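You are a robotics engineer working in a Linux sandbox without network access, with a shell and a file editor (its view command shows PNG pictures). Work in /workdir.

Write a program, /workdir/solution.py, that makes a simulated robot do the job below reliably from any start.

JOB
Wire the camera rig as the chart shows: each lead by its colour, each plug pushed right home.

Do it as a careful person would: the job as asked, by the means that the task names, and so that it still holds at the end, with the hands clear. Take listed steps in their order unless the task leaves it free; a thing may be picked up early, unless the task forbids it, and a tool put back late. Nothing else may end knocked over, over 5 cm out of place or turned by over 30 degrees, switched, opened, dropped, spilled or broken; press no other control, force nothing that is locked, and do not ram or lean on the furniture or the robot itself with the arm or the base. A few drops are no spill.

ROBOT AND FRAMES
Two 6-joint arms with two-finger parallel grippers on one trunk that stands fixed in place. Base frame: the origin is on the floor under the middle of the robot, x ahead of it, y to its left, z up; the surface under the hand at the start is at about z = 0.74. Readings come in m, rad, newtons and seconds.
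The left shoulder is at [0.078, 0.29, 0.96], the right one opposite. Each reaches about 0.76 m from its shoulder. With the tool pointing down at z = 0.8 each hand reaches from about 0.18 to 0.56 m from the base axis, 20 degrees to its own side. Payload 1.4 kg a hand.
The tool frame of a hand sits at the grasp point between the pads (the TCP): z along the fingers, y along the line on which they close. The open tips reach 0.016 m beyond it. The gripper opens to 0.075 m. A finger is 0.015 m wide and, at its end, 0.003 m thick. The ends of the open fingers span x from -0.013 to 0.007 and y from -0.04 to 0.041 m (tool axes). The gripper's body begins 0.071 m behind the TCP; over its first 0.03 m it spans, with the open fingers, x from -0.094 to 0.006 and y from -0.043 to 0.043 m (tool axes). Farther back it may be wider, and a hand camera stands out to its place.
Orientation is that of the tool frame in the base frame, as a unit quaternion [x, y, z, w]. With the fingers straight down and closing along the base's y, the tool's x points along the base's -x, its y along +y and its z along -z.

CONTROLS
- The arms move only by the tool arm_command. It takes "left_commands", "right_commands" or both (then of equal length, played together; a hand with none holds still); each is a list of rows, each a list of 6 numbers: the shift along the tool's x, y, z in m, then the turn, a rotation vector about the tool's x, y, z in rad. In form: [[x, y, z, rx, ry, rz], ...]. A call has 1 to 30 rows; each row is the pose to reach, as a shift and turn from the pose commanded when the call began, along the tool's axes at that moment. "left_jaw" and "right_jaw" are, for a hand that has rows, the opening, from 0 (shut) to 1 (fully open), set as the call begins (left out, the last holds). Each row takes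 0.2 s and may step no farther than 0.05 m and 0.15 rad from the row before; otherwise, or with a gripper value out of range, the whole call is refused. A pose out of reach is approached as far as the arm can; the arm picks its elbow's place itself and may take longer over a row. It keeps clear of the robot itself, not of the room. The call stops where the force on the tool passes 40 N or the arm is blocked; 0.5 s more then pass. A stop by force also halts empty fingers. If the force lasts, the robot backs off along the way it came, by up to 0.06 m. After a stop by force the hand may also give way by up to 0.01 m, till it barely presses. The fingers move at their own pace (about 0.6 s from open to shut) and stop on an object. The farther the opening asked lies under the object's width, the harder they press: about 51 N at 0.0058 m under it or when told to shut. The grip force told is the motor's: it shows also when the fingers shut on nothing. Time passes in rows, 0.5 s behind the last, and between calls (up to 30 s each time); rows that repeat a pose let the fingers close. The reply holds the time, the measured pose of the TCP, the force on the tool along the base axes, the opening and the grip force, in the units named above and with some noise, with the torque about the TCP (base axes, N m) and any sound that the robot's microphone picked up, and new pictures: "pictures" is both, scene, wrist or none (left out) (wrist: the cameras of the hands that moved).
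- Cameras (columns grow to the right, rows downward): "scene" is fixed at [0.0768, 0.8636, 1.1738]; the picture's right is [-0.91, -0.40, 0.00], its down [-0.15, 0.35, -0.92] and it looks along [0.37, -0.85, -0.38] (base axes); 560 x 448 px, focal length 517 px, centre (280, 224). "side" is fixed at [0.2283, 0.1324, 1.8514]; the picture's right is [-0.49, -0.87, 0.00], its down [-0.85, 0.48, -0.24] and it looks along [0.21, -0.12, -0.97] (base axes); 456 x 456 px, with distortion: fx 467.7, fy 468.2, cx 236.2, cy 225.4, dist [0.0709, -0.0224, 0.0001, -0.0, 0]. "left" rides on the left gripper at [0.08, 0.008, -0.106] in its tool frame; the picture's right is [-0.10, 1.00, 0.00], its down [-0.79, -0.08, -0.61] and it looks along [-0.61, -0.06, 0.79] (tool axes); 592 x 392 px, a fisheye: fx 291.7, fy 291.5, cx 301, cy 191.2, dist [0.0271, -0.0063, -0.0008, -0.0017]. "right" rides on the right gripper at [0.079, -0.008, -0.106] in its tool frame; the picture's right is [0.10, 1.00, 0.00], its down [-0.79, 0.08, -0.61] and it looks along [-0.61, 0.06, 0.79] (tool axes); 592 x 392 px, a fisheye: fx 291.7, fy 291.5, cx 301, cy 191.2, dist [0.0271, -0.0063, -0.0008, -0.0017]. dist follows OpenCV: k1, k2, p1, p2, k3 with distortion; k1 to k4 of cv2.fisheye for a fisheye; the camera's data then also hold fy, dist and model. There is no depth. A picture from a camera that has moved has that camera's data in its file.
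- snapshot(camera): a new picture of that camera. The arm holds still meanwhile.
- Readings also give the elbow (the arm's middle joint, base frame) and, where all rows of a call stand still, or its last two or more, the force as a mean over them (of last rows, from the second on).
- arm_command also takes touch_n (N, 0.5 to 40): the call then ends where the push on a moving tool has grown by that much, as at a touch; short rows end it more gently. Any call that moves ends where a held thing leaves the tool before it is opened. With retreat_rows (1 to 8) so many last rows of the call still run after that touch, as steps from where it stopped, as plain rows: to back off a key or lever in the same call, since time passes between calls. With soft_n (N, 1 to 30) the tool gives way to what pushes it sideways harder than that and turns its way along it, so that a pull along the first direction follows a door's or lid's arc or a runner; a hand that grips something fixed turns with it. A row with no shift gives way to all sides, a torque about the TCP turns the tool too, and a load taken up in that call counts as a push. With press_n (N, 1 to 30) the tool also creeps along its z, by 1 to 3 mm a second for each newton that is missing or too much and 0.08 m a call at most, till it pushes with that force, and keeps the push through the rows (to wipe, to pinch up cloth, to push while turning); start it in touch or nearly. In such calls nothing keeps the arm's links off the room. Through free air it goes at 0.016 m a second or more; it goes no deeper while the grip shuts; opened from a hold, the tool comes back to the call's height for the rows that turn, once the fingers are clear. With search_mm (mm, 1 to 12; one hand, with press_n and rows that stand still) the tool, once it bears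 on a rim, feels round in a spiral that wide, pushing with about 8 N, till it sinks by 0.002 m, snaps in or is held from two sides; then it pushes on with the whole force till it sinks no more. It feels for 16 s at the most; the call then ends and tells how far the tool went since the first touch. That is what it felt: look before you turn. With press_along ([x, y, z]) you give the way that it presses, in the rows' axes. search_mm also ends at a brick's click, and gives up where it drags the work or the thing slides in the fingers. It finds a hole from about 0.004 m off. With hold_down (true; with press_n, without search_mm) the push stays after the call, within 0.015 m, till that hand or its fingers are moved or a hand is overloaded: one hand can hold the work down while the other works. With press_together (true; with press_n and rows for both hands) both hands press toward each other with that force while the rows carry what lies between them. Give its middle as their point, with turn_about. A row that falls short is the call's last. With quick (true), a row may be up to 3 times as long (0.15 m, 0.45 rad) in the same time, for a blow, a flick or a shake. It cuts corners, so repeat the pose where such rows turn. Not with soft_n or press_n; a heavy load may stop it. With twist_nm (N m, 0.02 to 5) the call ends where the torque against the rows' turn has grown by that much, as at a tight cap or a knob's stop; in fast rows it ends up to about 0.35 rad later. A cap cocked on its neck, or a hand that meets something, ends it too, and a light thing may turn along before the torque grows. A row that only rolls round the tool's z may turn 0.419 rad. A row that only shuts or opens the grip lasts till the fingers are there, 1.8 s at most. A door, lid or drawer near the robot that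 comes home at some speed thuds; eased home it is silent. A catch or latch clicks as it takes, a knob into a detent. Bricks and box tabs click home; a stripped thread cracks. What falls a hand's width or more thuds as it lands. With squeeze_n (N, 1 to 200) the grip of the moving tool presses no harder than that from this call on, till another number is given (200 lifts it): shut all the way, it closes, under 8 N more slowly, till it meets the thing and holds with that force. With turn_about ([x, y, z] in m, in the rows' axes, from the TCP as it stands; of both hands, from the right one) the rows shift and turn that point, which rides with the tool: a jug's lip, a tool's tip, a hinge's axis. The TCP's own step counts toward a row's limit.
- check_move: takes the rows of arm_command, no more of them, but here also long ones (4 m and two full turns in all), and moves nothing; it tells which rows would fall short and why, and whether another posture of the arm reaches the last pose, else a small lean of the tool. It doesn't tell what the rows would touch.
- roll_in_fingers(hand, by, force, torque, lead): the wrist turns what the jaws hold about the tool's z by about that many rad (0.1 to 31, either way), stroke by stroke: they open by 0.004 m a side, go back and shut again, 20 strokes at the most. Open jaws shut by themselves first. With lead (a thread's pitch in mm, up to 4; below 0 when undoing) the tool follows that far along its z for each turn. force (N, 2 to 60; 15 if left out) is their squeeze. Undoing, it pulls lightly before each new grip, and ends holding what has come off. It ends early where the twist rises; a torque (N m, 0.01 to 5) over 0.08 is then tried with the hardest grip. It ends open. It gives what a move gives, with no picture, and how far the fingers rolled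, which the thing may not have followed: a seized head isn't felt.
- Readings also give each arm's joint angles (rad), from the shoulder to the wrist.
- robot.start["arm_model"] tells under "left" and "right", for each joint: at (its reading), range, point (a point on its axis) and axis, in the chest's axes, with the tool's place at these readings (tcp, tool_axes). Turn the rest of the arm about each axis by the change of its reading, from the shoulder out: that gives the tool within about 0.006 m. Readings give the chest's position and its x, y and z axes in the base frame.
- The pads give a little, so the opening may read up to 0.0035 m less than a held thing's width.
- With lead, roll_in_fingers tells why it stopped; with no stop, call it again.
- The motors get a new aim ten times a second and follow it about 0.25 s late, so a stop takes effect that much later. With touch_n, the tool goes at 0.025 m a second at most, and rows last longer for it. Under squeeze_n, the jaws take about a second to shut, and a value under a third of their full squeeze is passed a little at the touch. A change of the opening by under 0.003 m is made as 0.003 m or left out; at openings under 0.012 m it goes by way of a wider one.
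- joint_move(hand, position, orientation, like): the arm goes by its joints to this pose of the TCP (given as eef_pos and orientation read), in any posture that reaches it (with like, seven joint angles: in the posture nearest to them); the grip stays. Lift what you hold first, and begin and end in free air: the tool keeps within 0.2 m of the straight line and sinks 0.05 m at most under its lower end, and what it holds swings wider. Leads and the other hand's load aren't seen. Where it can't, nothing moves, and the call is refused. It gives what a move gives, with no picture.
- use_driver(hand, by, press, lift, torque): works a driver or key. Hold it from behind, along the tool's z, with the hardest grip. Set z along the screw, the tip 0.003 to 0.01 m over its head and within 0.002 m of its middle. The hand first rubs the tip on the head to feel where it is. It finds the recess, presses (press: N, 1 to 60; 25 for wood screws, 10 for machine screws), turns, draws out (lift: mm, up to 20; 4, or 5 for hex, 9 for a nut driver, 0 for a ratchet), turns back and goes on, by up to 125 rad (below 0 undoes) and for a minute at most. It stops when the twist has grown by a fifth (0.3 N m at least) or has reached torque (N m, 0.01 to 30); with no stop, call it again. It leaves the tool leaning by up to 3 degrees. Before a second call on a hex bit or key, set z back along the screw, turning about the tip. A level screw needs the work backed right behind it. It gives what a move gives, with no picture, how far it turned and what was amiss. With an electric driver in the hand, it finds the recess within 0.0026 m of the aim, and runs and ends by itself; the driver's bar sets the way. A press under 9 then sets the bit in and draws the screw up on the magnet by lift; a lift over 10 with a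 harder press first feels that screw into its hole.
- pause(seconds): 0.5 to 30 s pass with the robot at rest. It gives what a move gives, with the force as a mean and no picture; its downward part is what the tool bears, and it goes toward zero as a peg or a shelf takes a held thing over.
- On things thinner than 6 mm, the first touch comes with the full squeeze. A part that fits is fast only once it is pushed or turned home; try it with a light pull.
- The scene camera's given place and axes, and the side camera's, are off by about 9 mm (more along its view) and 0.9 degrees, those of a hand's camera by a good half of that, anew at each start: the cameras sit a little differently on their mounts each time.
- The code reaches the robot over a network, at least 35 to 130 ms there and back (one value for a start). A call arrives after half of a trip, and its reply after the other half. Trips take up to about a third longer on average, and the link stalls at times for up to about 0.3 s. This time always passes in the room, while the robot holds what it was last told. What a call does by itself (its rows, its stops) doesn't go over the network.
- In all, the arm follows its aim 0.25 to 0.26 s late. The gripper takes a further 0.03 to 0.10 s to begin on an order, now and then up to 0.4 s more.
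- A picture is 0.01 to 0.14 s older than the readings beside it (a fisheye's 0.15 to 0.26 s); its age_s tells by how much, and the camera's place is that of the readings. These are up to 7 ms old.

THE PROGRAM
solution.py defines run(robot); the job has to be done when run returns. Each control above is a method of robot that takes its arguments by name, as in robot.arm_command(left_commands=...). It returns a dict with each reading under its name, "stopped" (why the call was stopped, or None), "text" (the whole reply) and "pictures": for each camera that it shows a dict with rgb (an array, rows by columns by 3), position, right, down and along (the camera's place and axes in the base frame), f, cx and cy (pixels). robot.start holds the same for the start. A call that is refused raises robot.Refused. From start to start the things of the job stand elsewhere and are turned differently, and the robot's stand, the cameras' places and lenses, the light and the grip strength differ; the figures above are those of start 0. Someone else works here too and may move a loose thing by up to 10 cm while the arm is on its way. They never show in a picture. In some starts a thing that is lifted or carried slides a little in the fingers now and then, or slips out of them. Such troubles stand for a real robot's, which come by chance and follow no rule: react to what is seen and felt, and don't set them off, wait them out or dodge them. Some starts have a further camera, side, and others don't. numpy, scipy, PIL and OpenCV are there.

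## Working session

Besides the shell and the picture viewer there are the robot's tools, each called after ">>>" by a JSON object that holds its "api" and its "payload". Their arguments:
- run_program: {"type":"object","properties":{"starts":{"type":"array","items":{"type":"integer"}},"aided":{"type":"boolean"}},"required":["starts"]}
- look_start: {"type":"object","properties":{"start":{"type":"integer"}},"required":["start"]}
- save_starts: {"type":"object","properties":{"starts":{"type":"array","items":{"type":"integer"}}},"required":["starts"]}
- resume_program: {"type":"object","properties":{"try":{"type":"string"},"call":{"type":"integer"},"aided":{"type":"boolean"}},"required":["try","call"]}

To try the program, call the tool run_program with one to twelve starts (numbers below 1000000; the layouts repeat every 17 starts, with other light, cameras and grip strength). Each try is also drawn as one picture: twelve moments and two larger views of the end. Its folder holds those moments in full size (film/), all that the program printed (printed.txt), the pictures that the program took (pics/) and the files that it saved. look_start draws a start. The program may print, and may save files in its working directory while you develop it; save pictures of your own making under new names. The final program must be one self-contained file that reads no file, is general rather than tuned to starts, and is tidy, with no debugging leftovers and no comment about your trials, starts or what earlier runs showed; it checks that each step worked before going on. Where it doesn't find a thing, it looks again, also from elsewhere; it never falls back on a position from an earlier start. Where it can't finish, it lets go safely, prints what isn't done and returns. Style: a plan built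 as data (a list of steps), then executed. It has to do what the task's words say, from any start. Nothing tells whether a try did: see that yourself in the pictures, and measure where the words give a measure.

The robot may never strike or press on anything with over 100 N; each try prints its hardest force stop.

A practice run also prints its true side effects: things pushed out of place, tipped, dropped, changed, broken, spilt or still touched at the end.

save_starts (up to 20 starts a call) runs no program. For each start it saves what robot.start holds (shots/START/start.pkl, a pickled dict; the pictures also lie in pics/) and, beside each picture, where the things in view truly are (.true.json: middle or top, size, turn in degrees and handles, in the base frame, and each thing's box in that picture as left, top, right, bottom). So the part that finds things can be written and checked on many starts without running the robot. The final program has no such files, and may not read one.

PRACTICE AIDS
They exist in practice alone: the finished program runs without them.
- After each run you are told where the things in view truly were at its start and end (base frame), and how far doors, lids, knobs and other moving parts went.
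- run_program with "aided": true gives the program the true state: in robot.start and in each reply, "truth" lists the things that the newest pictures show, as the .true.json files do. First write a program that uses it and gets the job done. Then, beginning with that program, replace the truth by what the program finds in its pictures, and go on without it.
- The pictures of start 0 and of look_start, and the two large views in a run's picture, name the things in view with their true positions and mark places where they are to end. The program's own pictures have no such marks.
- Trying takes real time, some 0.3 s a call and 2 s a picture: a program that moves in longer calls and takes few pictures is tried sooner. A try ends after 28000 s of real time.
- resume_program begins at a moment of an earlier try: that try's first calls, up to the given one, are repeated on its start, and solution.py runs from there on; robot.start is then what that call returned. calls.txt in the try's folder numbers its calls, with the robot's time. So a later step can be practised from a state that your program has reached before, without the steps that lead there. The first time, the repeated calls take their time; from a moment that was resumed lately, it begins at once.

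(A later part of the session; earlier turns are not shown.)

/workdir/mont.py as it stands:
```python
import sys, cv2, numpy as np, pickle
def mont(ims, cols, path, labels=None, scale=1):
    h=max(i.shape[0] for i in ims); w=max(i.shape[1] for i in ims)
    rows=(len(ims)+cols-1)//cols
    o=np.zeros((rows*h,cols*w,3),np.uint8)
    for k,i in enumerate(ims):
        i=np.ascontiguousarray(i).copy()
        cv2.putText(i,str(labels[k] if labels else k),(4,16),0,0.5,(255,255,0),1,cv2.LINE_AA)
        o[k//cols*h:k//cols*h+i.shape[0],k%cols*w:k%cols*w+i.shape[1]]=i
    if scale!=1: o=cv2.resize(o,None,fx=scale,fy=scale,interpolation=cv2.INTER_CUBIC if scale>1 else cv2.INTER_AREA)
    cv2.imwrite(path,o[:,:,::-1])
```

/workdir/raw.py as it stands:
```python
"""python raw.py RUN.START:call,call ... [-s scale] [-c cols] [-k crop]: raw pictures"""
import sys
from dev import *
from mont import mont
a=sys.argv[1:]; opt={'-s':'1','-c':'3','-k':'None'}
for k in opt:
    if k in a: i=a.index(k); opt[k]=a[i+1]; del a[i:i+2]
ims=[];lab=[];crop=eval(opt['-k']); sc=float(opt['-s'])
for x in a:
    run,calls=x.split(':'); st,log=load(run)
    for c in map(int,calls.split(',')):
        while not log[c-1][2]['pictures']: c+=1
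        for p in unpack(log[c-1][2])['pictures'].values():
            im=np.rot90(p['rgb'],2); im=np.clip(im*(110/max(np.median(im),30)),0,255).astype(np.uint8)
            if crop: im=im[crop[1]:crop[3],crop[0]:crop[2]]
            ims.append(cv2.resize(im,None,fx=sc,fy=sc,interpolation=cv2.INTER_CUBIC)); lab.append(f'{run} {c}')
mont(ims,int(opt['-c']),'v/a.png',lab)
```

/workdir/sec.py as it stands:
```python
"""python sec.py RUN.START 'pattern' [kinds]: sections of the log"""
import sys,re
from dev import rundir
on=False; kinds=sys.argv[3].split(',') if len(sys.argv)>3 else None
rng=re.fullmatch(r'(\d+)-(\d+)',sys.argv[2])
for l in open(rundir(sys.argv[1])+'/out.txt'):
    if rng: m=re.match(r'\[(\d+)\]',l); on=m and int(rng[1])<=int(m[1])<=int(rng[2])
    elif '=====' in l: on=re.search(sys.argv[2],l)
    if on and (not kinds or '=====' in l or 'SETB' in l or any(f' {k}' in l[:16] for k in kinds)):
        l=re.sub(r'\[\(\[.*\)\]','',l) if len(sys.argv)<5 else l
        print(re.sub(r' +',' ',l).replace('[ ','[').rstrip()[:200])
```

```bash
cd /workdir && python sec.py 24.16 112-124 note | cut -c1-200; python sec.py 24.16 190-231 seat,push,land,'!!' | cut -c1-160; python sec.py 24.16 264-293 push,miss,'!!' | cut -c1-130; python raw.py 24.16:114,115,117,123,151,166,203,207,218 -c 3
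```

```text
[112] note 31 [-0.6 1.1 0.4 -0.0 -0.1 -0.0] ye(-35,23,-24 s1.31 c0.02 v0.00 t7) gr(-71,117,21 s1.31 c0.00 v0.00 t3) gr(-86,163,27 s1.30 c0.00 v0.00 t1)
[114] note 31 [-0.5 0.4 -3.0 1.0 -0.2 -0.3] ye(-79,13,-10 s1.38 c0.14 v0.00 t21) gr(-71,118,21 s1.37 c0.00 v0.00 t22) gr(-87,164,26 s1.25 c0.00 v0.00 t18) re(-30,218,-1 s1.35 c0.01 v0.00 t22) re(-28,2
[114] ===== yellow TRIGGER/SYNC A [-79.0 12.6 -35.3 0.0 0.0 -9.9] try 1
[116] note 25 [0.6 0.1 -0.9 -0.2 -0.2 -0.2] ye(-36,23,-25 s1.29 c0.12 v0.00 t17) ye(-79,13,-10 s1.39 c0.05 v0.00 t6) gr(-71,117,21 s1.25 c0.00 v0.00 t9) gr(-87,163,26 s1.31 c0.00 v0.00 t8) re(-30,218,
[116] ===== yellow TRIGGER/SYNC A [-79.2 12.7 -35.4 0.0 0.0 -9.6] try 2
[118] note 16 [-1.1 -0.1 -0.2 0.0 -0.1 -0.2] ye(-79,13,-10 s1.38 c0.07 v0.00 t3) ye(-36,23,-25 s1.31 c0.10 v0.00 t14) gr(-71,118,21 s1.40 c0.00 v0.00 t7) gr(-87,165,26 s1.29 c0.00 v0.00 t6) re(-29,268
[118] ===== yellow TRIGGER/SYNC A [-79.1 13.0 -35.4 0.0 0.0 -10.1] try 2
[120] note 25 [-0.2 0.4 -0.1 -0.0 0.0 -0.1] ye(-36,23,-25 s1.27 c0.10 v0.00 t17) ye(-79,13,-10 s1.40 c0.05 v0.00 t6) gr(-71,117,21 s1.22 c0.00 v0.00 t9) gr(-87,163,26 s1.30 c0.00 v0.00 t8) re(-30,218,
[120] ===== yellow CAMERA A/SYNC [-35.7 22.7 -35.3 0.0 0.0 -24.8] try 1
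[122] note 17 [-0.4 0.1 -0.5 -0.0 -0.1 -0.0] ye(-79,13,-10 s1.36 c0.07 v0.00 t3) ye(-36,23,-25 s1.31 c0.09 v0.00 t14) gr(-71,118,20 s1.40 c0.00 v0.00 t7) gr(-87,164,26 s1.28 c0.00 v0.00 t6) re(-28,268
[122] ===== yellow CAMERA A/SYNC [-35.7 22.6 -35.3 0.0 0.0 -25.4] try 1
[123] note 20 [-0.6 1.8 -0.8 0.2 0.1 -0.0] ye(-79,13,-10 s1.32 c0.01 v0.00 t3) ye(-36,22,-26 s1.32 c0.04 v0.00 t6)
[191] land [0.0 0.4] lag [-0.4 -1.3] lead [0.3 1.0] nose [-9.0 -2.3 -2.7] [-1.8 -0.1 -0.1]
[192] land [0.0 0.4] lag [0.5 -0.2] lead [-0.0 1.1] nose [2.6 0.3 -0.3] [-1.6 -0.3 -1.2]
[193] push 7.5 29 [-0.9 -0.3 -0.1 0.0 0.2 -0.1] nose [0.8 0.5 1.0] [-0.5 -0.1 -0.1] [-5.2 -0.9 -3.2] [] []
[194] push 30 26 [0.4 0.2 -0.3 0.0 -0.1 0.0] nose [4.4 0.4 0.8] [-0.5 -0.9 -0.2] [-1.7 -0.9 -1.3] [] []
[195] !! arm_command ['stopped in row 5 (left hand): the arm was blocked; the commanded pose is now the measured ']
[195] push 33 26 [0.2 0.0 -0.2 -0.1 -0.1 0.0] nose [5.7 0.3 0.8] [-0.5 -1.3 -0.6] [-0.1 -1.0 -3.9] [] [] row 5
[196] !! arm_command ['heard: snap', 'stopped in row 5 (left hand): the arm was blocked; the commanded pose is now the measured ']
[196] push 36 25 [0.3 -0.0 0.0 -0.0 -0.1 0.1] nose [8.7 0.4 1.3] [-0.8 -2.3 -0.2] [-0.6 -1.0 -4.1] [] ['snap'] row 5
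[201] seat RECORDER/CAM B 17 [0.7 -0.5 -0.7 -1.2 0.0 2.5] 0.91 1.0 [0.7 0.4]
[202] seat RECORDER/CAM B 30 [0.7 -0.6 -0.9 -2.4 -1.3 2.6] 1.0 1.0 [0.7 0.7]
[203] seat RECORDER/CAM B 29 [0.5 0.0 -0.8 1.1 -0.2 3.3] 1.0 1.0 [0.5 0.4]
[204] seat RECORDER/CAM B 27 [-0.1 -0.4 -0.2 -0.6 1.2 2.0] 0.97 1.0 [-0.0 -0.1]
[204] ===== press home RECORDER/CAM B [-0.1 196.1 -0.2 -0.6 1.2 2.0]
[208] push 7.5 32 [-1.4 -0.4 0.1 0.1 0.3 -0.2] nose [7.7 -0.0 0.1] [0.1 -0.1 0.4] [-5.7 1.0 -2.4] [] []
[209] !! arm_command ['stopped in row 5 (left hand): the arm was blocked; the commanded pose is now the measured ']
[209] push 30 26 [1.4 -0.1 -0.5 0.1 -0.4 0.1] nose [7.3 0.0 0.1] [0.2 0.1 0.4] [0.1 -0.3 -3.3] [] [] row 5
[210] !! arm_command ['stopped in row 5 (left hand): the arm was blocked; the commanded pose is now the measured ']
[210] push 33 26 [-0.2 -0.1 -0.5 -0.3 -0.0 0.1] nose [7.5 -0.1 0.1] [-0.1 0.2 0.7] [-0.1 0.2 -5.1] [] [] row 5
[211] !! arm_command ['stopped in row 5 (left hand): the arm was blocked; the commanded pose is now the measured ']
[211] push 36 26 [1.1 0.1 -0.2 -0.0 -0.4 -0.0] nose [7.2 -0.1 0.2] [-0.1 0.3 0.6] [-2.5 -0.6 -4.3] [] [] row 5
[216] seat RECORDER/CAM B 19 [-1.9 -0.4 -0.1 -0.3 0.5 5.6] 0.74 1.0 [-1.6 -1.9]
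[217] seat RECORDER/CAM B 30 [-1.0 -1.1 -0.8 -2.0 -1.8 5.1] 0.89 1.0 [-1.0 -1.2]
[218] seat RECORDER/CAM B 29 [-0.9 -0.5 -0.9 -0.6 -1.6 5.7] 1.0 1.0 [-0.9 -1.0]
[219] seat RECORDER/CAM B 27 [-2.0 -0.7 -0.1 -0.5 1.4 4.7] 0.97 1.0 [-2.0 -2.0]
[219] ===== press home RECORDER/CAM B [-2.0 195.8 -0.1 -0.5 1.4 4.7]
[223] push 7.5 31 [-1.3 -0.0 0.1 -0.0 0.3 -0.2] nose [6.0 -0.7 0.2] [-0.1 -0.1 -0.0] [-8.6 -0.6 -0.8] [] []
[224] !! arm_command ['stopped in row 5 (left hand): the arm was blocked; the commanded pose is now the measured ']
[224] push 30 26 [1.6 -1.4 -0.8 0.1 -0.4 -0.1] nose [8.1 -0.7 0.3] [0.5 -0.3 0.2] [1.2 0.0 -2.7] [] [] row 5
[225] !! arm_command ['stopped in row 5 (left hand): the arm was blocked; the commanded pose is now the measured ']
[225] push 33 26 [0.1 0.7 0.8 -0.1 -0.1 0.1] nose [8.0 -1.0 0.4] [-0.1 -0.8 0.1] [0.4 0.7 -3.2] [] [] row 5
[226] !! arm_command ['stopped in row 5 (left hand): the arm was blocked; the commanded pose is now the measured ']
[226] push 36 26 [0.1 -0.2 -0.1 -0.0 -0.0 -0.1] nose [8.2 -1.1 0.5] [0.1 -1.0 -0.3] [-0.2 -1.1 -5.7] [] [] row 5
[231] seat RECORDER/CAM B 20 [1.1 -0.1 -0.7 -0.8 -1.8 0.4] 0.97 1.0 [1.1 0.7]
[266] miss [0.1 -0.7]
[267] push 7.5 17 [-0.9 -0.0 -0.1 -0.0 0.2 0.0] nose [0.2 0.1 -0.4] [-0.2 0.2 -0.3] [-6.3 -0.1 -2.2] [] []
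[269] miss [0.0 -1.9]
[270] miss [-0.6 -0.3]
[271] push 7.5 17 [-1.0 -0.1 0.0 0.0 0.3 -0.0] nose [0.1 -0.6 0.1] [0.1 0.7 -0.1] [-7.6 0.8 -1.6] [] []
[273] miss [-0.4 1.7]
[274] miss [1.0 1.3]
[275] push 7.5 18 [-0.9 -0.0 0.0 0.0 0.3 0.0] nose [0.0 0.9 0.5] [-0.3 0.2 -0.1] [-5.8 0.6 -0.6] [] []
[277] miss [-0.4 -0.2]
[278] push 7.5 17 [-1.1 -0.2 0.1 0.0 0.3 -0.0] nose [0.1 -0.4 1.4] [0.0 -0.1 -0.2] [-6.1 -0.0 1.2] [] []
[280] miss [-0.1 0.4]
[281] push 7.5 19 [-1.0 0.2 0.0 0.0 0.3 -0.0] nose [0.1 1.2 0.7] [-0.4 0.3 -0.2] [-8.5 -0.5 0.6] [] []
[283] miss [0.5 -0.3]
[284] push 7.5 16 [-0.7 -0.3 -0.0 -0.0 0.2 -0.1] nose [0.1 -0.8 0.0] [-0.1 0.4 -0.4] [-6.7 0.1 -2.1] [] []
[286] miss [0.4 1.8]
[287] miss [0.3 0.7]
[288] push 7.5 18 [-1.1 -0.3 -0.1 -0.0 0.3 -0.1] nose [1.8 0.1 -1.2] [-0.1 -0.2 -0.3] [-4.8 0.2 -3.3] [] []
[289] !! arm_command ['heard: snap']
[289] push 30 13 [0.7 -0.2 -0.2 -0.0 -0.2 -0.0] nose [10.8 0.0 -0.5] [-0.5 -2.3 -0.3] [-0.2 -0.5 -0.6] [] ['snap']
```

View /workdir/v/a.png

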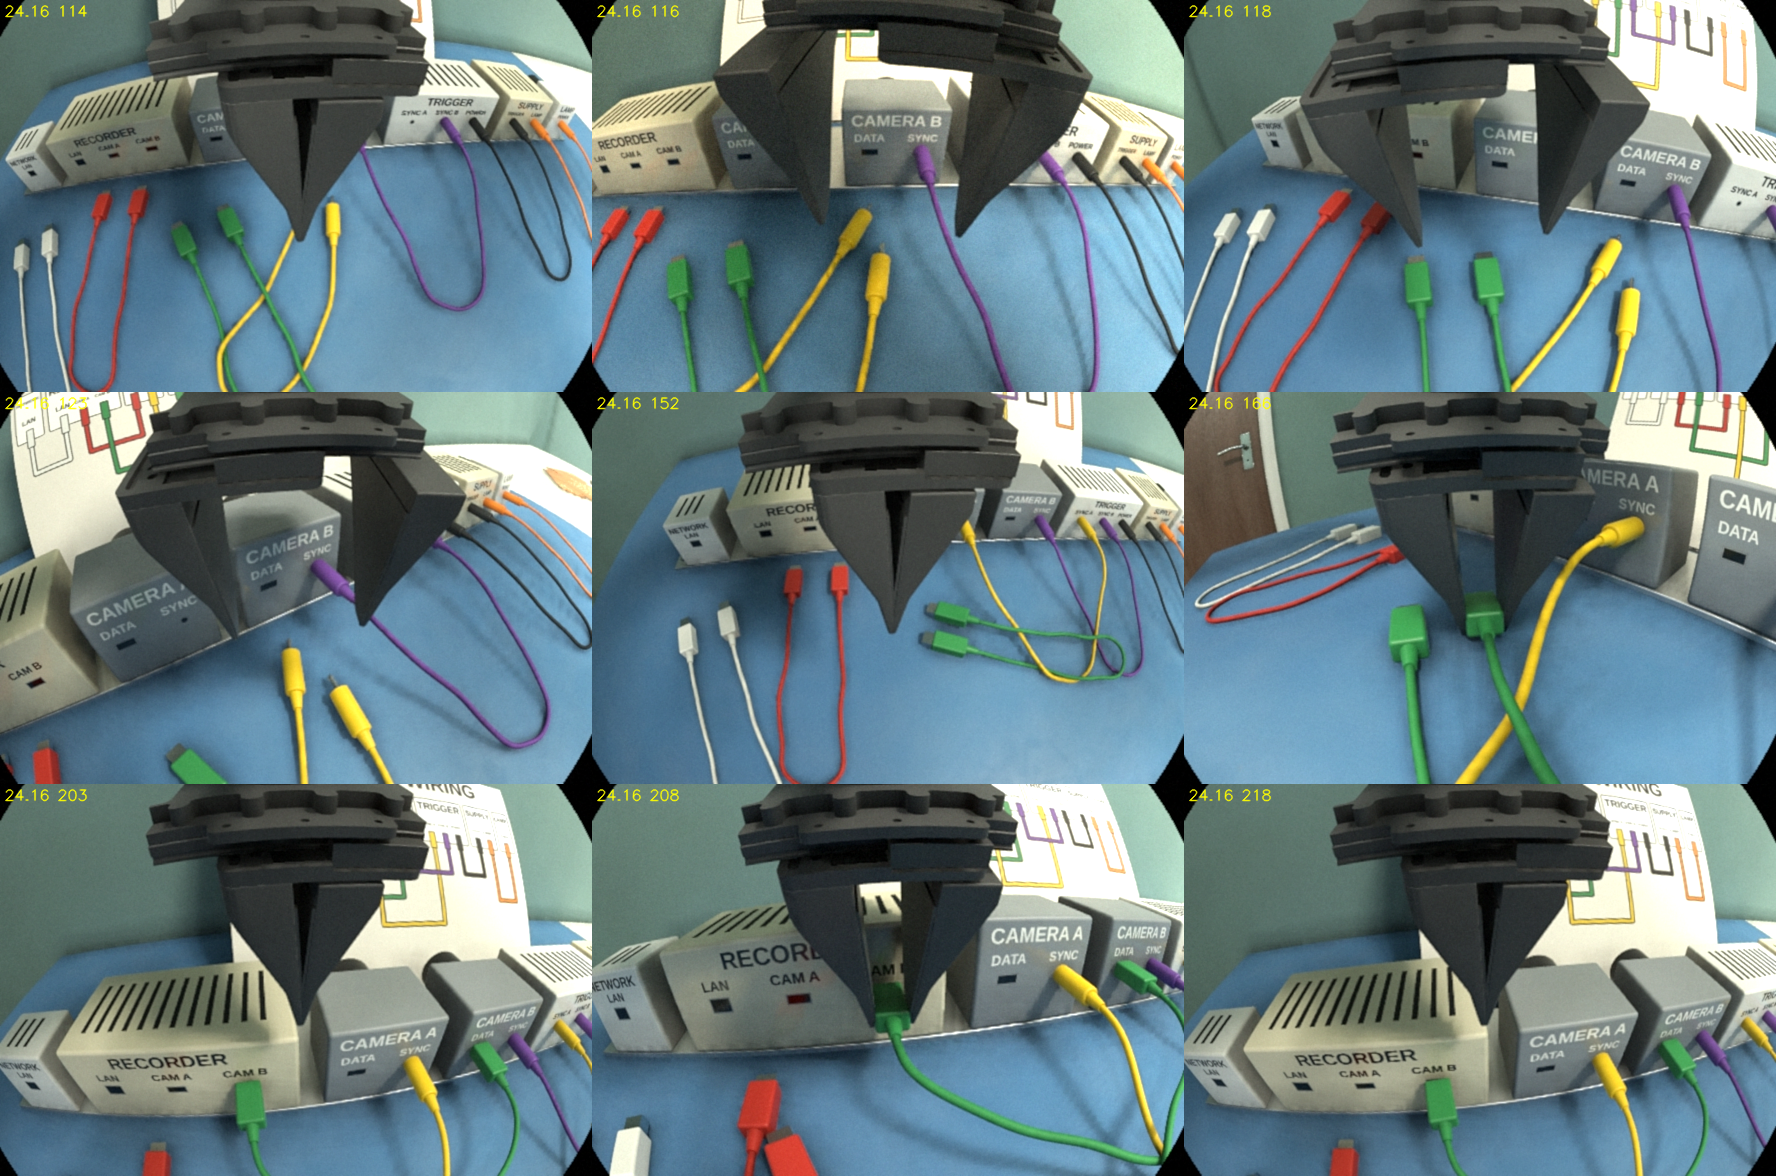

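```bash
cd /workdir; ls; wc -l lib.py job.py; cat build.py dev.py summ.py sec.py
```

```text
__pycache__
an1.py
an2.py
an3.py
an4.py
an5.py
build.py
collect.py
data
dev.py
ds.py
ed.py
exp1.py
job.py
jt.py
lib.py
mont.py
nv.py
old
pics
plot.py
raw.py
rp.py
runs
sec.py
shots
solution.py
start0
summ.py
t1.py
t10.py
t11.py
t12.py
t13.py
t14.py
t15.py
t16.py
t17.py
t18.py
t19.py
t2.py
t20.py
t21.py
t22.py
t23.py
t24.py
t25.py
t3.py
t4.py
t5.py
t6.py
t7.py
t8.py
t9.py
v
  938 lib.py
  848 job.py
 1786 total
"""python build.py [dev [RUN N] | final] -> solution.py"""
import sys
def source(dev):
    job=open('/workdir/job.py').read().split('\n')[1:]
    lines=open('/workdir/lib.py').read().rstrip('\n').split('\n')+['']+job
    if dev: return '\n'.join(lines)
    return '\n'.join(l for l in lines if not l.endswith('#dev'))
if __name__=='__main__':
    if sys.argv[1]=='final': out=source(False)
    else:
        old=f",'{sys.argv[2]}',{int(sys.argv[3])}" if len(sys.argv)>2 else ''
        out=source(True)+f"\nimport sys; sys.path.insert(0,'/workdir')\nfrom dev import D,pp,dd,harness\n_run=run\ndef run(robot): harness(_run,robot{old})\n"
    open('/workdir/solution.py','w').write(out)
"""Development helpers: recorder, replay, debug views."""
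import pickle, glob, os, sys, time, json
import numpy as np, cv2
from scipy.spatial.transform import Rotation
np.set_printoptions(suppress=True,linewidth=250,precision=1,floatmode='fixed')
def pp(P): return np.r_[P.p*1000,np.degrees(Rotation.from_matrix(P.R).as_rotvec())]
def dd(d): return np.r_[d[:3]*1000,np.degrees(d[3:])]
def notes(r): return [l for l in r['text'].split('\n') if not l.startswith(('left_','right_','chest','t:','left joints','right joints'))]
def pack(r):
    r=dict(r); r['pictures']={k:{**p,'rgb':cv2.imencode('.png',p['rgb'],[cv2.IMWRITE_PNG_COMPRESSION,1])[1]} for k,p in r.get('pictures',{}).items()}
    return r
def unpack(r):
    r=dict(r); r['pictures']={k:{**p,'rgb':cv2.imdecode(p['rgb'],1)} for k,p in r['pictures'].items()}
    return r
def rundir(n):
    a,_,b=str(n).partition('.')
    return glob.glob(f'/workdir/runs/{int(a):03d}_'+(f'start{b}' if b else '*'))[0]
def load(n):
    f=open(rundir(n)+'/log.pkl','rb'); first=pickle.load(f)
    if isinstance(first,tuple): return first
    log=[]
    try:
        while True: log.append(pickle.load(f))
    except (EOFError,pickle.UnpicklingError): return first,log
class Rec:
    """Records calls; replays the first n calls of an earlier run before it goes live."""
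    def __init__(s,robot,run=None,n=0):
        s.r=robot; s.log=[]; s.old=[]; s.t=0
        s.Refused=robot.Refused if robot else RuntimeError
        if run is None: s.start=robot.start
        else:
            st,log=load(run); s.start=unpack(st); s.old=log[:n]
        s.f=open('log.pkl','wb') if robot else None
        s.put(pack(s.start))
    def put(s,x):
        if s.f: pickle.dump(x,s.f); s.f.flush()
    def __getattr__(s,n):
        def g(**k):
            i=len(s.log)
            if i<len(s.old):
                m,k0,r=s.old[i]; assert m==n,(i,m,n); s.put(s.old[i]); s.old[i]=None; r=unpack(r)
            else:
                if s.r is None: raise EOFError
                r=getattr(s.r,n)(**k); s.put((n,k,pack(r)))
            s.log.append(n)
            s.t=r.get('t',s.t); s.last=r
            if r.get('stopped') or r.get('heard') or 'short' in r['text']: D.say('  !!',n,[l[:90] for l in notes(r) if 'so far' not in l])
            return r
        return g
    def save(s): pass
class D:
    robot=None; views=[]; store=False; out=None; cap=480
    @classmethod
    def say(c,*a): print(f'[{len(c.robot.log)}]',*a,file=c.out or sys.stdout,flush=True)
    @classmethod
    def keep(c,tag,view,plugs,*a):
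        c.say(tag,*a)
        if c.store and c.store(len(c.robot.log),tag): c.views.append((len(c.robot.log),tag,view,list(plugs)))
    @classmethod
    def truth(c,hand,colour):
        return [(t['centre'],t.get('yaw'),t.get('tilt')) for t in hand.reply.get('truth',[]) if t['name']==colour+' plug' and t['centre'][2]>.76]
def show(view,plugs=(),scale=2,crop=None,front=None,mask=False,rot=True):
    im=np.clip(view.rgb*1.25,0,255).astype(np.uint8)
    if mask: im[view.open==0]//=2
    im=cv2.resize(im,None,fx=scale,fy=scale,interpolation=cv2.INTER_CUBIC)
    def dots(uv,c,r=0):
        for u in (uv+.5)*scale-.5:
            if np.isfinite(u).all() and abs(u).max()<1e4: cv2.circle(im,(round(u[0]),round(u[1])),r,c,-1)
    for shape,pose in plugs:
        if (view.camera.inv()@pose.p)[2]>.02: dots(view.project(shape.outline(view,pose)[-2]),(0,255,255))
    if front is not None: dots(view.project(front.points),(255,0,0),1)
    if crop is not None:
        x0,y0,x1,y1=[int(c*scale) for c in crop]; im=im[max(y0,0):y1,max(x0,0):x1]
    return np.ascontiguousarray(np.rot90(im,2)) if rot else im
def harness(run,robot,old=None,n=0):
    D.robot=Rec(robot,old,n)
    if robot is not None: D.out=open('out.txt','w')
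    import io,contextlib
    buf=io.StringIO()
    try:
        with contextlib.redirect_stdout(buf if robot is not None else sys.stdout): run(D.robot)
    finally:
        if robot is not None:
            L=buf.getvalue().strip().split('\n'); print(len(D.robot.log),'calls',len(L)-1,'setbacks;',L[-1])
"""python summ.py RUN: one line a start"""
import sys,re,glob,collections
for d in sorted(glob.glob(f'runs/{int(sys.argv[1]):03d}_*'),key=lambda d:int(d.split('start')[1])):
    L=open(d+'/out.txt').read().split('\n'); o=[]
    for l in L:
        m=re.match(r'\[(\d+)\] (===== search \w+|===== press home \S+|===== \w+|tow \w+|SETBACK .*)',l)
        if m:
            t=m[2]
            o.append(f'{m[1]}:'+t[6:8] if re.fullmatch(r'===== \w+',t) else '>'+t[4:6] if t[:3]=='tow' else '?'+t[13:15] if 'search' in t else f'PRESS({t[17:]})' if 'press' in t[:12] else '!'+t.split()[1]+'('+' '.join(t.split()[-2:])+')')
        if re.match(r'\[\d+\] (topple|parting)',l): o.append(l.split()[1][:4].upper())
        if 'pop' in l and '!!' in l: o.append('POP')
    print(d.split('start')[1],' '.join(o))
"""python sec.py RUN.START 'pattern' [kinds]: sections of the log"""
import sys,re
from dev import rundir
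on=False; kinds=sys.argv[3].split(',') if len(sys.argv)>3 else None
rng=re.fullmatch(r'(\d+)-(\d+)',sys.argv[2])
for l in open(rundir(sys.argv[1])+'/out.txt'):
    if rng: m=re.match(r'\[(\d+)\]',l); on=m and int(rng[1])<=int(m[1])<=int(rng[2])
    elif '=====' in l: on=re.search(sys.argv[2],l)
    if on and (not kinds or '=====' in l or 'SETB' in l or any(f' {k}' in l[:16] for k in kinds)):
        l=re.sub(r'\[\(\[.*\)\]','',l) if len(sys.argv)<5 else l
        print(re.sub(r' +',' ',l).replace('[ ','[').rstrip()[:200])
```

```bash
cd /workdir; sed -n 1,420p lib.py
```

```text
"""Wires the camera rig: seven leads, fourteen plugs.

Everything is worked out in the rig's frame: the origin lies in the middle of the
devices' fronts at socket height, x points into the fronts, y to the left, z up.
"""
import contextlib
import copy
import itertools
import re
from collections import Counter

import cv2
import numpy as np
from scipy.ndimage import gaussian_filter1d
from scipy.spatial.transform import Rotation

MM = 0.001
DEG = np.pi / 180

# ------------------------------------------------------------------ geometry


def rotation(vector):
    return cv2.Rodrigues(np.asarray(vector, float))[0]


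def skew(v):
    return np.array([[0, -v[2], v[1]], [v[2], 0, -v[0]], [-v[1], v[0], 0]])


class Pose:
    """A rigid frame: origin p and axes R (as columns)."""

    def __init__(self, p=(0, 0, 0), R=np.eye(3)):
        self.p, self.R = np.array(p, float), R

    def __matmul__(self, other):
        if isinstance(other, Pose):
            return Pose(self.p + self.R @ other.p, self.R @ other.R)
        return np.asarray(other) @ self.R.T + self.p

    def inv(self):
        return Pose(-self.R.T @ self.p, self.R.T)

    def nudged(self, step):
        """Shifted by step[:3] and turned about its own origin by step[3:]."""
        return Pose(self.p + step[:3], rotation(step[3:]) @ self.R)

    def shifted(self, x=0.0, y=0.0, z=0.0):
        return Pose(self.p + (x, y, z), self.R)

    def minus(self, other):
        return np.r_[self.p - other.p, Rotation.from_matrix(self.R @ other.R.T).as_rotvec()]

    @property
    def yaw(self):
        return np.arctan2(-self.R[0, 1], self.R[1, 1])


def flat_pose(p, yaw=0.0):
    return Pose(p, rotation((0, 0, yaw)))


def tool_pose(p, yaw=0.0, tilt=0.0):
    """Fingers down and leaning forward by tilt, closing across the heading yaw."""
    return Pose(p, rotation((0, 0, yaw)) @ rotation((0, -tilt, 0)) @ np.diag([-1.0, 1.0, -1.0]))


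class Lens:
    """The fisheye of a hand camera; points are in the camera's own axes."""

    def __init__(self, picture):
        self.f = np.array([picture["f"], picture.get("fy", picture["f"])])
        self.centre = np.array([picture["cx"], picture["cy"]])
        self.k = np.asarray(picture["dist"], float)

    def pixels(self, q):
        r = np.hypot(q[..., 0], q[..., 1]) + 1e-12
        t = np.arctan2(r, q[..., 2])
        s, k = t * t, self.k
        bent = t * (1 + s * (k[0] + s * (k[1] + s * (k[2] + s * k[3]))))
        return q[..., :2] * (bent / r)[..., None] * self.f + self.centre

    def slopes(self, q):
        """How the pixels change with the points: n x 2 x 3."""
        here = self.pixels(q)
        return np.stack([(self.pixels(q + d) - here) / 1e-6 for d in np.eye(3) * 1e-6], -1)

    def motion_slopes(self, camera, points, pivot):
        """How the pixels of points change as they shift and turn about pivot: n x 2 x 6."""
        shift = self.slopes(camera.inv() @ points) @ camera.R.T
        return np.concatenate([shift, np.cross((points - pivot)[:, None], shift)], -1)


def sample(image, uv, mode=cv2.INTER_CUBIC):
    uv = np.asarray(uv, np.float32)
    if uv.ndim == 2:
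        return cv2.remap(image, uv[:, None], None, mode)[:, 0]
    return cv2.remap(image, uv, None, mode)


def find_edges(image, uv, normals, reach):
    """Offset along each normal of the steepest fall of the image, and its strength.

    In an image of several channels any change counts as a fall.
    """
    t = np.arange(-reach - 2, reach + 2.01, 0.25)
    line = uv[:, None] + t[None, :, None] * normals[:, None]
    side = 0.7 * normals[:, None, ::-1] * [1, -1]
    profile = sum(sample(image, line + k * side) for k in (-1, 0, 1)) / 3
    fall = -4 * gaussian_filter1d(profile, 2.0, axis=1, order=1)
    if fall.ndim == 3:
        fall = np.linalg.norm(fall, axis=2)
    i, rows = fall[:, 8:-8].argmax(1) + 8, np.arange(len(uv))
    a, b, c = fall[rows, i - 1], fall[rows, i], fall[rows, i + 1]
    offset = t[i] + 0.25 * np.clip(0.5 * (a - c) / np.minimum(a + c - 2 * b, -1e-6), -1, 1)
    return offset, np.where((i > 8) & (i < len(t) - 9), b, 0)


# ------------------------------------------------------------------- the rig

TABLE_Z = -41.8 * MM

# name: kind, y in mm, width of its lettering in mm
SOCKETS = {
    "NETWORK/LAN": ("lan", 386.5, 18.0),
    "RECORDER/LAN": ("lan", 296.5, 18.0),
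    "RECORDER/CAM A": ("usb", 246.5, 28.45),
    "RECORDER/CAM B": ("usb", 196.5, 28.45),
    "CAMERA A/DATA": ("usb", 122.5, 23.5),
    "CAMERA A/SYNC": ("jack", 80.5, 24.2),
    "CAMERA B/DATA": ("usb", 17.5, 23.5),
    "CAMERA B/SYNC": ("jack", -24.5, 24.2),
    "TRIGGER/SYNC A": ("jack", -96.5, 32.8),
    "TRIGGER/SYNC B": ("jack", -141.5, 32.8),
    "TRIGGER/POWER": ("dc", -186.5, 32.7),
    "SUPPLY/TRIGGER": ("dc", -262.5, 34.7),
    "SUPPLY/LAMP": ("dc", -310.5, 25.4),
    "LAMP/POWER": ("dc", -386.5, 32.7),
}
# name: y, z, width and height of its title in mm, light (1) or dark (-1) lettering
DEVICES = {
    "NETWORK": (386.5, 23.7, 53.2, 7.8, -1),
    "RECORDER": (246.5, 27.8, 81.5, 10.5, -1),
    "CAMERA A": (101.5, 27.9, 69.2, 9.7, 1),
    "CAMERA B": (-3.5, 27.9, 68.6, 9.7, 1),
    "TRIGGER": (-141.2, 27.8, 65.2, 10.5, -1),
    "SUPPLY": (-286.5, 27.8, 55.5, 10.5, -1),
    "LAMP": (-386.5, 27.9, 40.8, 10.7, -1),
}
HOLES = {"lan": (13.3, 9.5), "usb": (13.5, 6.0), "jack": (4.8,), "dc": (6.8,)}

# letter: advance, left and right bearing, in thousandths of the type size
GLYPHS = {
    "A": (722, 25, 25), "B": (722, 67, 44), "C": (722, 41, 24), "D": (722, 67, 42),
    "E": (667, 67, 38), "G": (778, 41, 57), "I": (278, 67, 67), "K": (722, 67, 10),
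    "L": (611, 67, 30), "M": (833, 67, 67), "N": (722, 67, 67), "O": (778, 41, 41),
    "P": (667, 67, 33), "R": (722, 67, 20), "S": (667, 29, 36), "T": (611, 11, 11),
    "U": (722, 60, 62), "W": (944, 0, 0), "Y": (667, 17, 17), " ": (278, 0, 0),
}
KERNING = {" A": -37, "AT": -74, "TA": -74, "LY": -92}


def lettering(text):
    """The text in bold sans capitals, cropped to its ink."""
    strip, x = np.zeros((69, 100 * len(text)), np.float32), 0
    for i, letter in enumerate(text):
        advance, left, right = GLYPHS[letter]
        if letter != " ":
            ink = np.zeros((160, 200), np.uint8)
            cv2.putText(ink, letter, (30, 120), cv2.FONT_HERSHEY_SIMPLEX, 3.0, 255, 14, cv2.LINE_AA)
            u, v, w, h = cv2.boundingRect(ink)
            a, b = round((x + left) / 10), round((x + advance - right) / 10)
            glyph = cv2.resize(ink[v:v + h, u:u + w], (b - a, 69), interpolation=cv2.INTER_AREA)
            strip[:, a:b] = np.maximum(strip[:, a:b], glyph / 255)
        x += advance + KERNING.get(text[i:i + 2], 0)
    inked = np.flatnonzero(strip.any(0))
    return strip[:, inked[0]:inked[-1] + 1]


def summit(scores):
    """Column, row and height of the best score, or None if it lies on the border."""
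    _, top, _, (x, y) = cv2.minMaxLoc(scores)
    if not (0 < x < scores.shape[1] - 1 and 0 < y < scores.shape[0] - 1):
        return None
    n = scores[y - 1:y + 2, x - 1:x + 2].astype(float)
    mixed = (n[2, 2] + n[0, 0] - n[0, 2] - n[2, 0]) / 4
    curve = np.array([[n[1, 2] + n[1, 0] - 2 * top, mixed], [mixed, n[2, 1] + n[0, 1] - 2 * top]])
    if np.linalg.det(curve) <= 0:
        return None
    slope = np.array([n[1, 2] - n[1, 0], n[2, 1] - n[0, 1]]) / 2
    dx, dy = np.clip(-np.linalg.solve(curve, slope), -1, 1)
    return x + dx, y + dy, top


class Front:
    """A drawing of the rig's front, cut into patches that can be found in pictures."""

    CELL, LEFT, TOP = 0.5, 450.0, 54.0
    SHAPE = (200, 1800)

    def __init__(self):
        self.patches = []
        fine = np.zeros((4 * self.SHAPE[0], 4 * self.SHAPE[1]), np.float32)
        for name, (y, z, width, height, shade) in DEVICES.items():
            self._write(fine, name, y, z, width, height, shade, -0.5)
        for name, (kind, y, width) in SOCKETS.items():
            device, label = name.split("/")
            height = 5.5 if label == "TRIGGER" else 6.7
            self._write(fine, label, y + 0.1, 13.0, width, height, DEVICES[device][4], 0.0)
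            self._punch(fine, y, HOLES[kind])
        self.drawing = cv2.resize(fine, self.SHAPE[::-1], interpolation=cv2.INTER_AREA)
        self.points = np.array([patch[:3] for patch in self.patches]) * MM

    def _fine_place(self, y, z):
        return (self.LEFT - y) * 4 / self.CELL + 1.5, (self.TOP - z) * 4 / self.CELL + 1.5

    def _write(self, fine, text, y, z, width, height, shade, x):
        ink = lettering(text)
        (u, v), (rows, columns) = self._fine_place(y, z), ink.shape
        su, sv = width * 4 / self.CELL / columns, height * 4 / self.CELL / rows
        warp = np.array([[su, 0, u - su * (columns - 1) / 2], [0, sv, v - sv * (rows - 1) / 2]])
        fine += shade * cv2.warpAffine(ink, warp, fine.shape[::-1])
        n = max(1, round(width / 13))
        for j in range(n):
            self.patches.append((x, y + width * (0.5 - (j + 0.5) / n), z, width / n / 2 + 1.5, height / 2 + 2))

    def _punch(self, fine, y, size):
        u, v = self._fine_place(y, 0.0)
        u0, v0 = int(u) - 80, int(v) - 60
        du, dv = np.meshgrid(np.arange(160) + u0 - u, np.arange(120) + v0 - v)
        half = np.array(size) * 2 / self.CELL + 0.5
        if len(size) == 1:
            hole = np.clip(half[0] - np.hypot(du, dv), 0, 1)
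        else:
            hole = np.clip(half[0] - abs(du), 0, 1) * np.clip(half[1] - abs(dv), 0, 1)
        fine[v0:v0 + 120, u0:u0 + 160] -= hole
        self.patches.append((0.0, y, 0.0, size[0] / 2 + 3.5, size[-1] / 2 + 3.5))

    def match(self, view, camera, reach):
        """Rig points, the pixels where they are seen and weights, searched within reach mm."""
        rows, columns = self.SHAPE
        y, z = np.meshgrid(self.LEFT - (4 * np.arange(columns // 4) + 1.5) * self.CELL,
                           self.TOP - (4 * np.arange(rows // 4) + 1.5) * self.CELL)
        uv = view.project(np.stack([0 * y, y, z], -1) * MM, camera).astype(np.float32)
        uv = cv2.resize(uv, (columns, rows))
        flat, free = sample(view.gray, uv), sample(view.open, uv, cv2.INTER_NEAREST)
        found, r = [], int(reach / self.CELL)
        for i, (_, y, z, half_w, half_h) in enumerate(self.patches):
            u, v = round((self.LEFT - y) / self.CELL), round((self.TOP - z) / self.CELL)
            a, b = int(half_w / self.CELL), int(half_h / self.CELL)
            su, sv = np.linalg.norm(uv[v, u + 1] - uv[v, u]), np.linalg.norm(uv[v + 1, u] - uv[v, u])
            if min(su, sv) < 0.55 * self.CELL or free[v - b:v + b + 1, u - a:u + a + 1].mean() < 0.97:
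                continue
            pattern = self.drawing[v - b - 8:v + b + 9, u - a - 8:u + a + 9]
            pattern = cv2.GaussianBlur(pattern, (0, 0), 0.8 / su, sigmaY=0.8 / sv)[8:-8, 8:-8]
            window = flat[v - b - r:v + b + r + 1, u - a - r:u + a + r + 1]
            peak = summit(cv2.matchTemplate(window, pattern, cv2.TM_CCOEFF_NORMED))
            if peak and peak[2] > 0.6:
                found.append((i, y - (peak[0] - r) * self.CELL, z - (peak[1] - r) * self.CELL, peak[2]))
        found = np.array(found).reshape(-1, 4)
        seen = view.project(np.c_[0 * found[:, 0], found[:, 1:3]] * MM, camera)
        return self.points[found[:, 0].astype(int)], seen, ((found[:, 3] - 0.5) / 0.4) ** 2

    def track(self, view, expected, spread, reaches=(8, 3, 2), start=None):
        """The camera's pose, its covariance and the number of patches that agree."""
        camera, prior, noise = start or expected, np.linalg.inv(spread), 0.3
        covariance, agreeing = spread, 0
        for reach in reaches:
            points, seen, weights = self.match(view, camera, reach)
            if len(points) < 4:
                return expected, spread, 0
            for turn in range(12):
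                miss = view.project(points, camera) - seen
                slopes = -view.lens.motion_slopes(camera, points, camera.p)
                tolerance = 2 * max(noise, reach * 0.6 ** turn)
                w = weights / (1 + (miss ** 2).sum(1) / tolerance ** 2) ** 2 / noise ** 2
                covariance = np.linalg.inv(np.einsum("n,nik,nil->kl", w, slopes, slopes) + prior)
                pull = np.einsum("n,nik,ni->k", w, slopes, miss) + prior @ camera.minus(expected)
                camera = camera.nudged(-covariance @ pull)
            agreeing = int((np.linalg.norm(view.project(points, camera) - seen, axis=1) < 0.6).sum())
        return camera, covariance, agreeing

    def guesses(self, view, camera):
        """Likely poses of the rig in the frame of camera, found by the devices' titles."""
        step, found = 3 * self.CELL, []
        drawing = cv2.GaussianBlur(self.drawing, (0, 0), 2.4)[::3, ::3]
        ys, zs = np.arange(0.7, -0.7, -step * MM), np.arange(0.88, 0.69, -step * MM)
        for x, yaw in itertools.product(np.arange(0.44, 0.70, 0.015), (0.0, -0.15, 0.15)):
            wall = flat_pose((x, camera.p[1], 0), yaw)
            grid = np.stack(np.broadcast_arrays(0.0, ys[None], zs[:, None]), -1)
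            flat = sample(view.gray, view.project(wall @ grid, camera))
            for y, _, width, _, _ in DEVICES.values():
                u, a = round((self.LEFT - y) / step), int((width / 2 + 5) / step)
                scores = cv2.matchTemplate(flat, drawing[12:42, u - a:u + a + 1], cv2.TM_CCOEFF_NORMED)
                _, score, _, (column, row) = cv2.minMaxLoc(scores)
                origin = (0, ys[column + a] - y * MM, zs[row] - (self.TOP - 12 * step) * MM)
                found.append((score, wall @ Pose(origin)))
        return [pose for _, pose in sorted(found, key=lambda item: -item[0])[:8]]


# --------------------------------------------------------------- the fingers

# Outline of a finger as the hand camera sees it: x, distance from the pad, z (tool axes).
FINGER = MM * np.array([[6.5, 21.5, -46.3], [6.3, 7.5, -12.3], [6.2, 2.6, 15.7], [5.5, 0.1, 15.0],
                        [-4.4, 0.0, 14.5], [-17.6, 0.1, 0.7], [-40.3, 1.6, -24.8]])
FINGER_ROOT = MM * np.array([[-90, 0, -70], [6, 10, -68]])
PALM = MM * np.array(list(itertools.product((-94, -45, 6), (-46, 0, 46), (-69, -110))), float)


def finger_points(points, width, side):
    return (points + [0, width / 2, 0]) * [1, side, 1]


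def gripper_points(width):
    """A cloud of points that fills the fingers and the gripper's body."""
    finger = np.vstack([FINGER, FINGER_ROOT, FINGER[-3:] + [0, 0.003, 0]])
    return np.array([a + (b - a) * share
                     for corners in (finger_points(finger, width, 1), finger_points(finger, width, -1), PALM)
                     for a, b in itertools.combinations(corners, 2) for share in np.linspace(0, 1, 7)])


def finger_outline(width):
    """Points on both fingers' outlines and the outlines' directions there."""
    points, directions = [], []
    for side in (1, -1):
        corners = finger_points(FINGER, width, side)
        for a, b, n in zip(corners[:-1], corners[1:], (8, 8, 1, 3, 4, 8)):
            points += [a + (b - a) * (i + 1) / (n + 1) for i in range(n)]
            directions += [side * (b - a) / np.linalg.norm(b - a)] * n
    return np.array(points), np.array(directions)


def outline_pixels(lens, mount, width):
    """Points on the fingers' outlines, their pixels and the pixels' inward normals."""
    points, directions = finger_outline(width)
    uv = lens.pixels(mount.inv() @ points)
    along = lens.pixels(mount.inv() @ (points + 1e-4 * directions)) - uv
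    return points, uv, along[:, ::-1] * [1, -1] / np.linalg.norm(along, axis=1)[:, None]


def guess_mounts(shots, nominal):
    """The shifts of the camera that best put the dark fingers inside their outlines."""
    across, along = np.arange(-16, 16.1, 1.6) * MM, np.arange(-36, 36.1, 3) * MM
    shifts = np.array(list(itertools.product(across, across, along))) @ nominal.R.T
    scores = np.zeros(len(shifts))
    for picture, width in shots:
        lens, shade = Lens(picture), np.log(cv2.GaussianBlur(picture["rgb"][..., 2] + np.float32(5), (0, 0), 1.2))
        points, _, inward = outline_pixels(lens, nominal, width)
        uv = lens.pixels(nominal.inv() @ (points - shifts[:, None]))
        outside, inside = (sample(shade, uv + k * inward, cv2.INTER_LINEAR) for k in (-3.5, 3.5))
        scores += np.clip(outside - inside, -0.4, 0.4).sum(1)
    return [nominal.shifted(*shift) for shift in shifts[np.argsort(-scores)[:5]]]


def refine_mount(shots, mount, nominal):
    prior = np.diag(1 / np.repeat([8 * MM, 0.008], 3) ** 2)
    for reach in (6, 4, 3, 2, 2):
        normal, pull, agreeing = prior.copy(), prior @ mount.minus(nominal), []
        for picture, width in shots:
            lens = Lens(picture)
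            points, uv, inward = outline_pixels(lens, mount, width)
            offset, strength = find_edges(picture["rgb"][..., 2].astype(np.float32), uv, inward, reach)
            slopes = -np.einsum("ni,nik->nk", inward, lens.motion_slopes(mount, points, mount.p))
            w = (strength > 3) / (1 + (offset / (0.02 * reach ** 2 + 0.1 * reach)) ** 2) / 0.2 ** 2
            normal += slopes.T @ (w[:, None] * slopes)
            pull -= slopes.T @ (w * offset)
            agreeing.append((strength > 3) & (abs(offset) < 0.6))
        mount = mount.nudged(-np.linalg.solve(normal, pull))
    return mount, float(np.mean(agreeing))


def fit_mount(shots, nominal):
    """The camera's true pose in the tool frame and how well it fits the fingers in (picture, opening) pairs."""
    return max((refine_mount(shots, guess, nominal) for guess in guess_mounts(shots, nominal)), key=lambda fit: fit[1])


# ------------------------------------------------------------------ pictures

TABLE_RGB = np.array([63.0, 90.0, 110.0])
# colour of a lead: its RGB where the table reads TABLE_RGB, and a mix of RGB that brings it out
PAINTS = {
    "white": ((164, 162, 147), (1.0, 0.0, -0.57)),
    "red": ((138, 46, 37), (1.0, -1.0, 0.0)),
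    "green": ((48, 102, 57), (-0.5, 1.0, -0.6)),
    "yellow": ((148, 122, 29), (0.5, 0.5, -0.8)),
    "purple": ((70, 47, 88), (0.6, -1.0, 0.45)),
    "black": ((40, 42, 41), (0.0, -0.3, -0.5)),
    "orange": ((170, 93, 38), (0.9, 0.0, -0.6)),
}
COLOURS = list(PAINTS)
BARE = len(COLOURS)


def table_colour(rgb):
    """The median colour of the bluish table top in a picture, or None."""
    soft = cv2.GaussianBlur(rgb.astype(np.float32) + 1, (0, 0), 1.5)[::3, ::3]
    red, blue = np.log(soft[..., 0] / soft[..., 1]), np.log(soft[..., 2] / soft[..., 1])
    table = (abs(red + 0.36) < 0.17) & (abs(blue - 0.21) < 0.14) & (soft[..., 1] > 35)
    return np.median(soft[table], 0) if table.sum() > 1500 else None


class View:
    """A hand camera's picture, balanced on the table's colour, with the gripper masked out."""

    def __init__(self, picture, mount, width, table):
        self.lens, self.camera, self.sighted = Lens(picture), None, False
        self.rgb = picture["rgb"].astype(np.float32) * np.float32(TABLE_RGB / table)
        self.glaring = (picture["rgb"][..., 0] > 248) & (picture["rgb"][..., 1] < 215)
        self.gray = cv2.cvtColor(self.rgb, cv2.COLOR_RGB2GRAY)
        rows, columns = self.gray.shape
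        self.free = np.zeros((rows, columns), np.uint8)
        cv2.circle(self.free, tuple(int(c) for c in self.lens.centre), 320, 1, -1)
        self.free[[0, -1]] = self.free[:, [0, -1]] = 0
        palm = cv2.convexHull(self.project(PALM, mount).astype(np.float32))[:, 0]
        finger = np.vstack([FINGER, FINGER_ROOT])
        for corners in [palm] + [self.project(finger_points(finger, width, side), mount) for side in (1, -1)]:
            cv2.fillPoly(self.free, [corners.round().astype(np.int32)], 0)
        self.free = cv2.erode(self.free, np.ones((5, 5), np.uint8))
        self.open, self._paint = self.free.copy(), None
```

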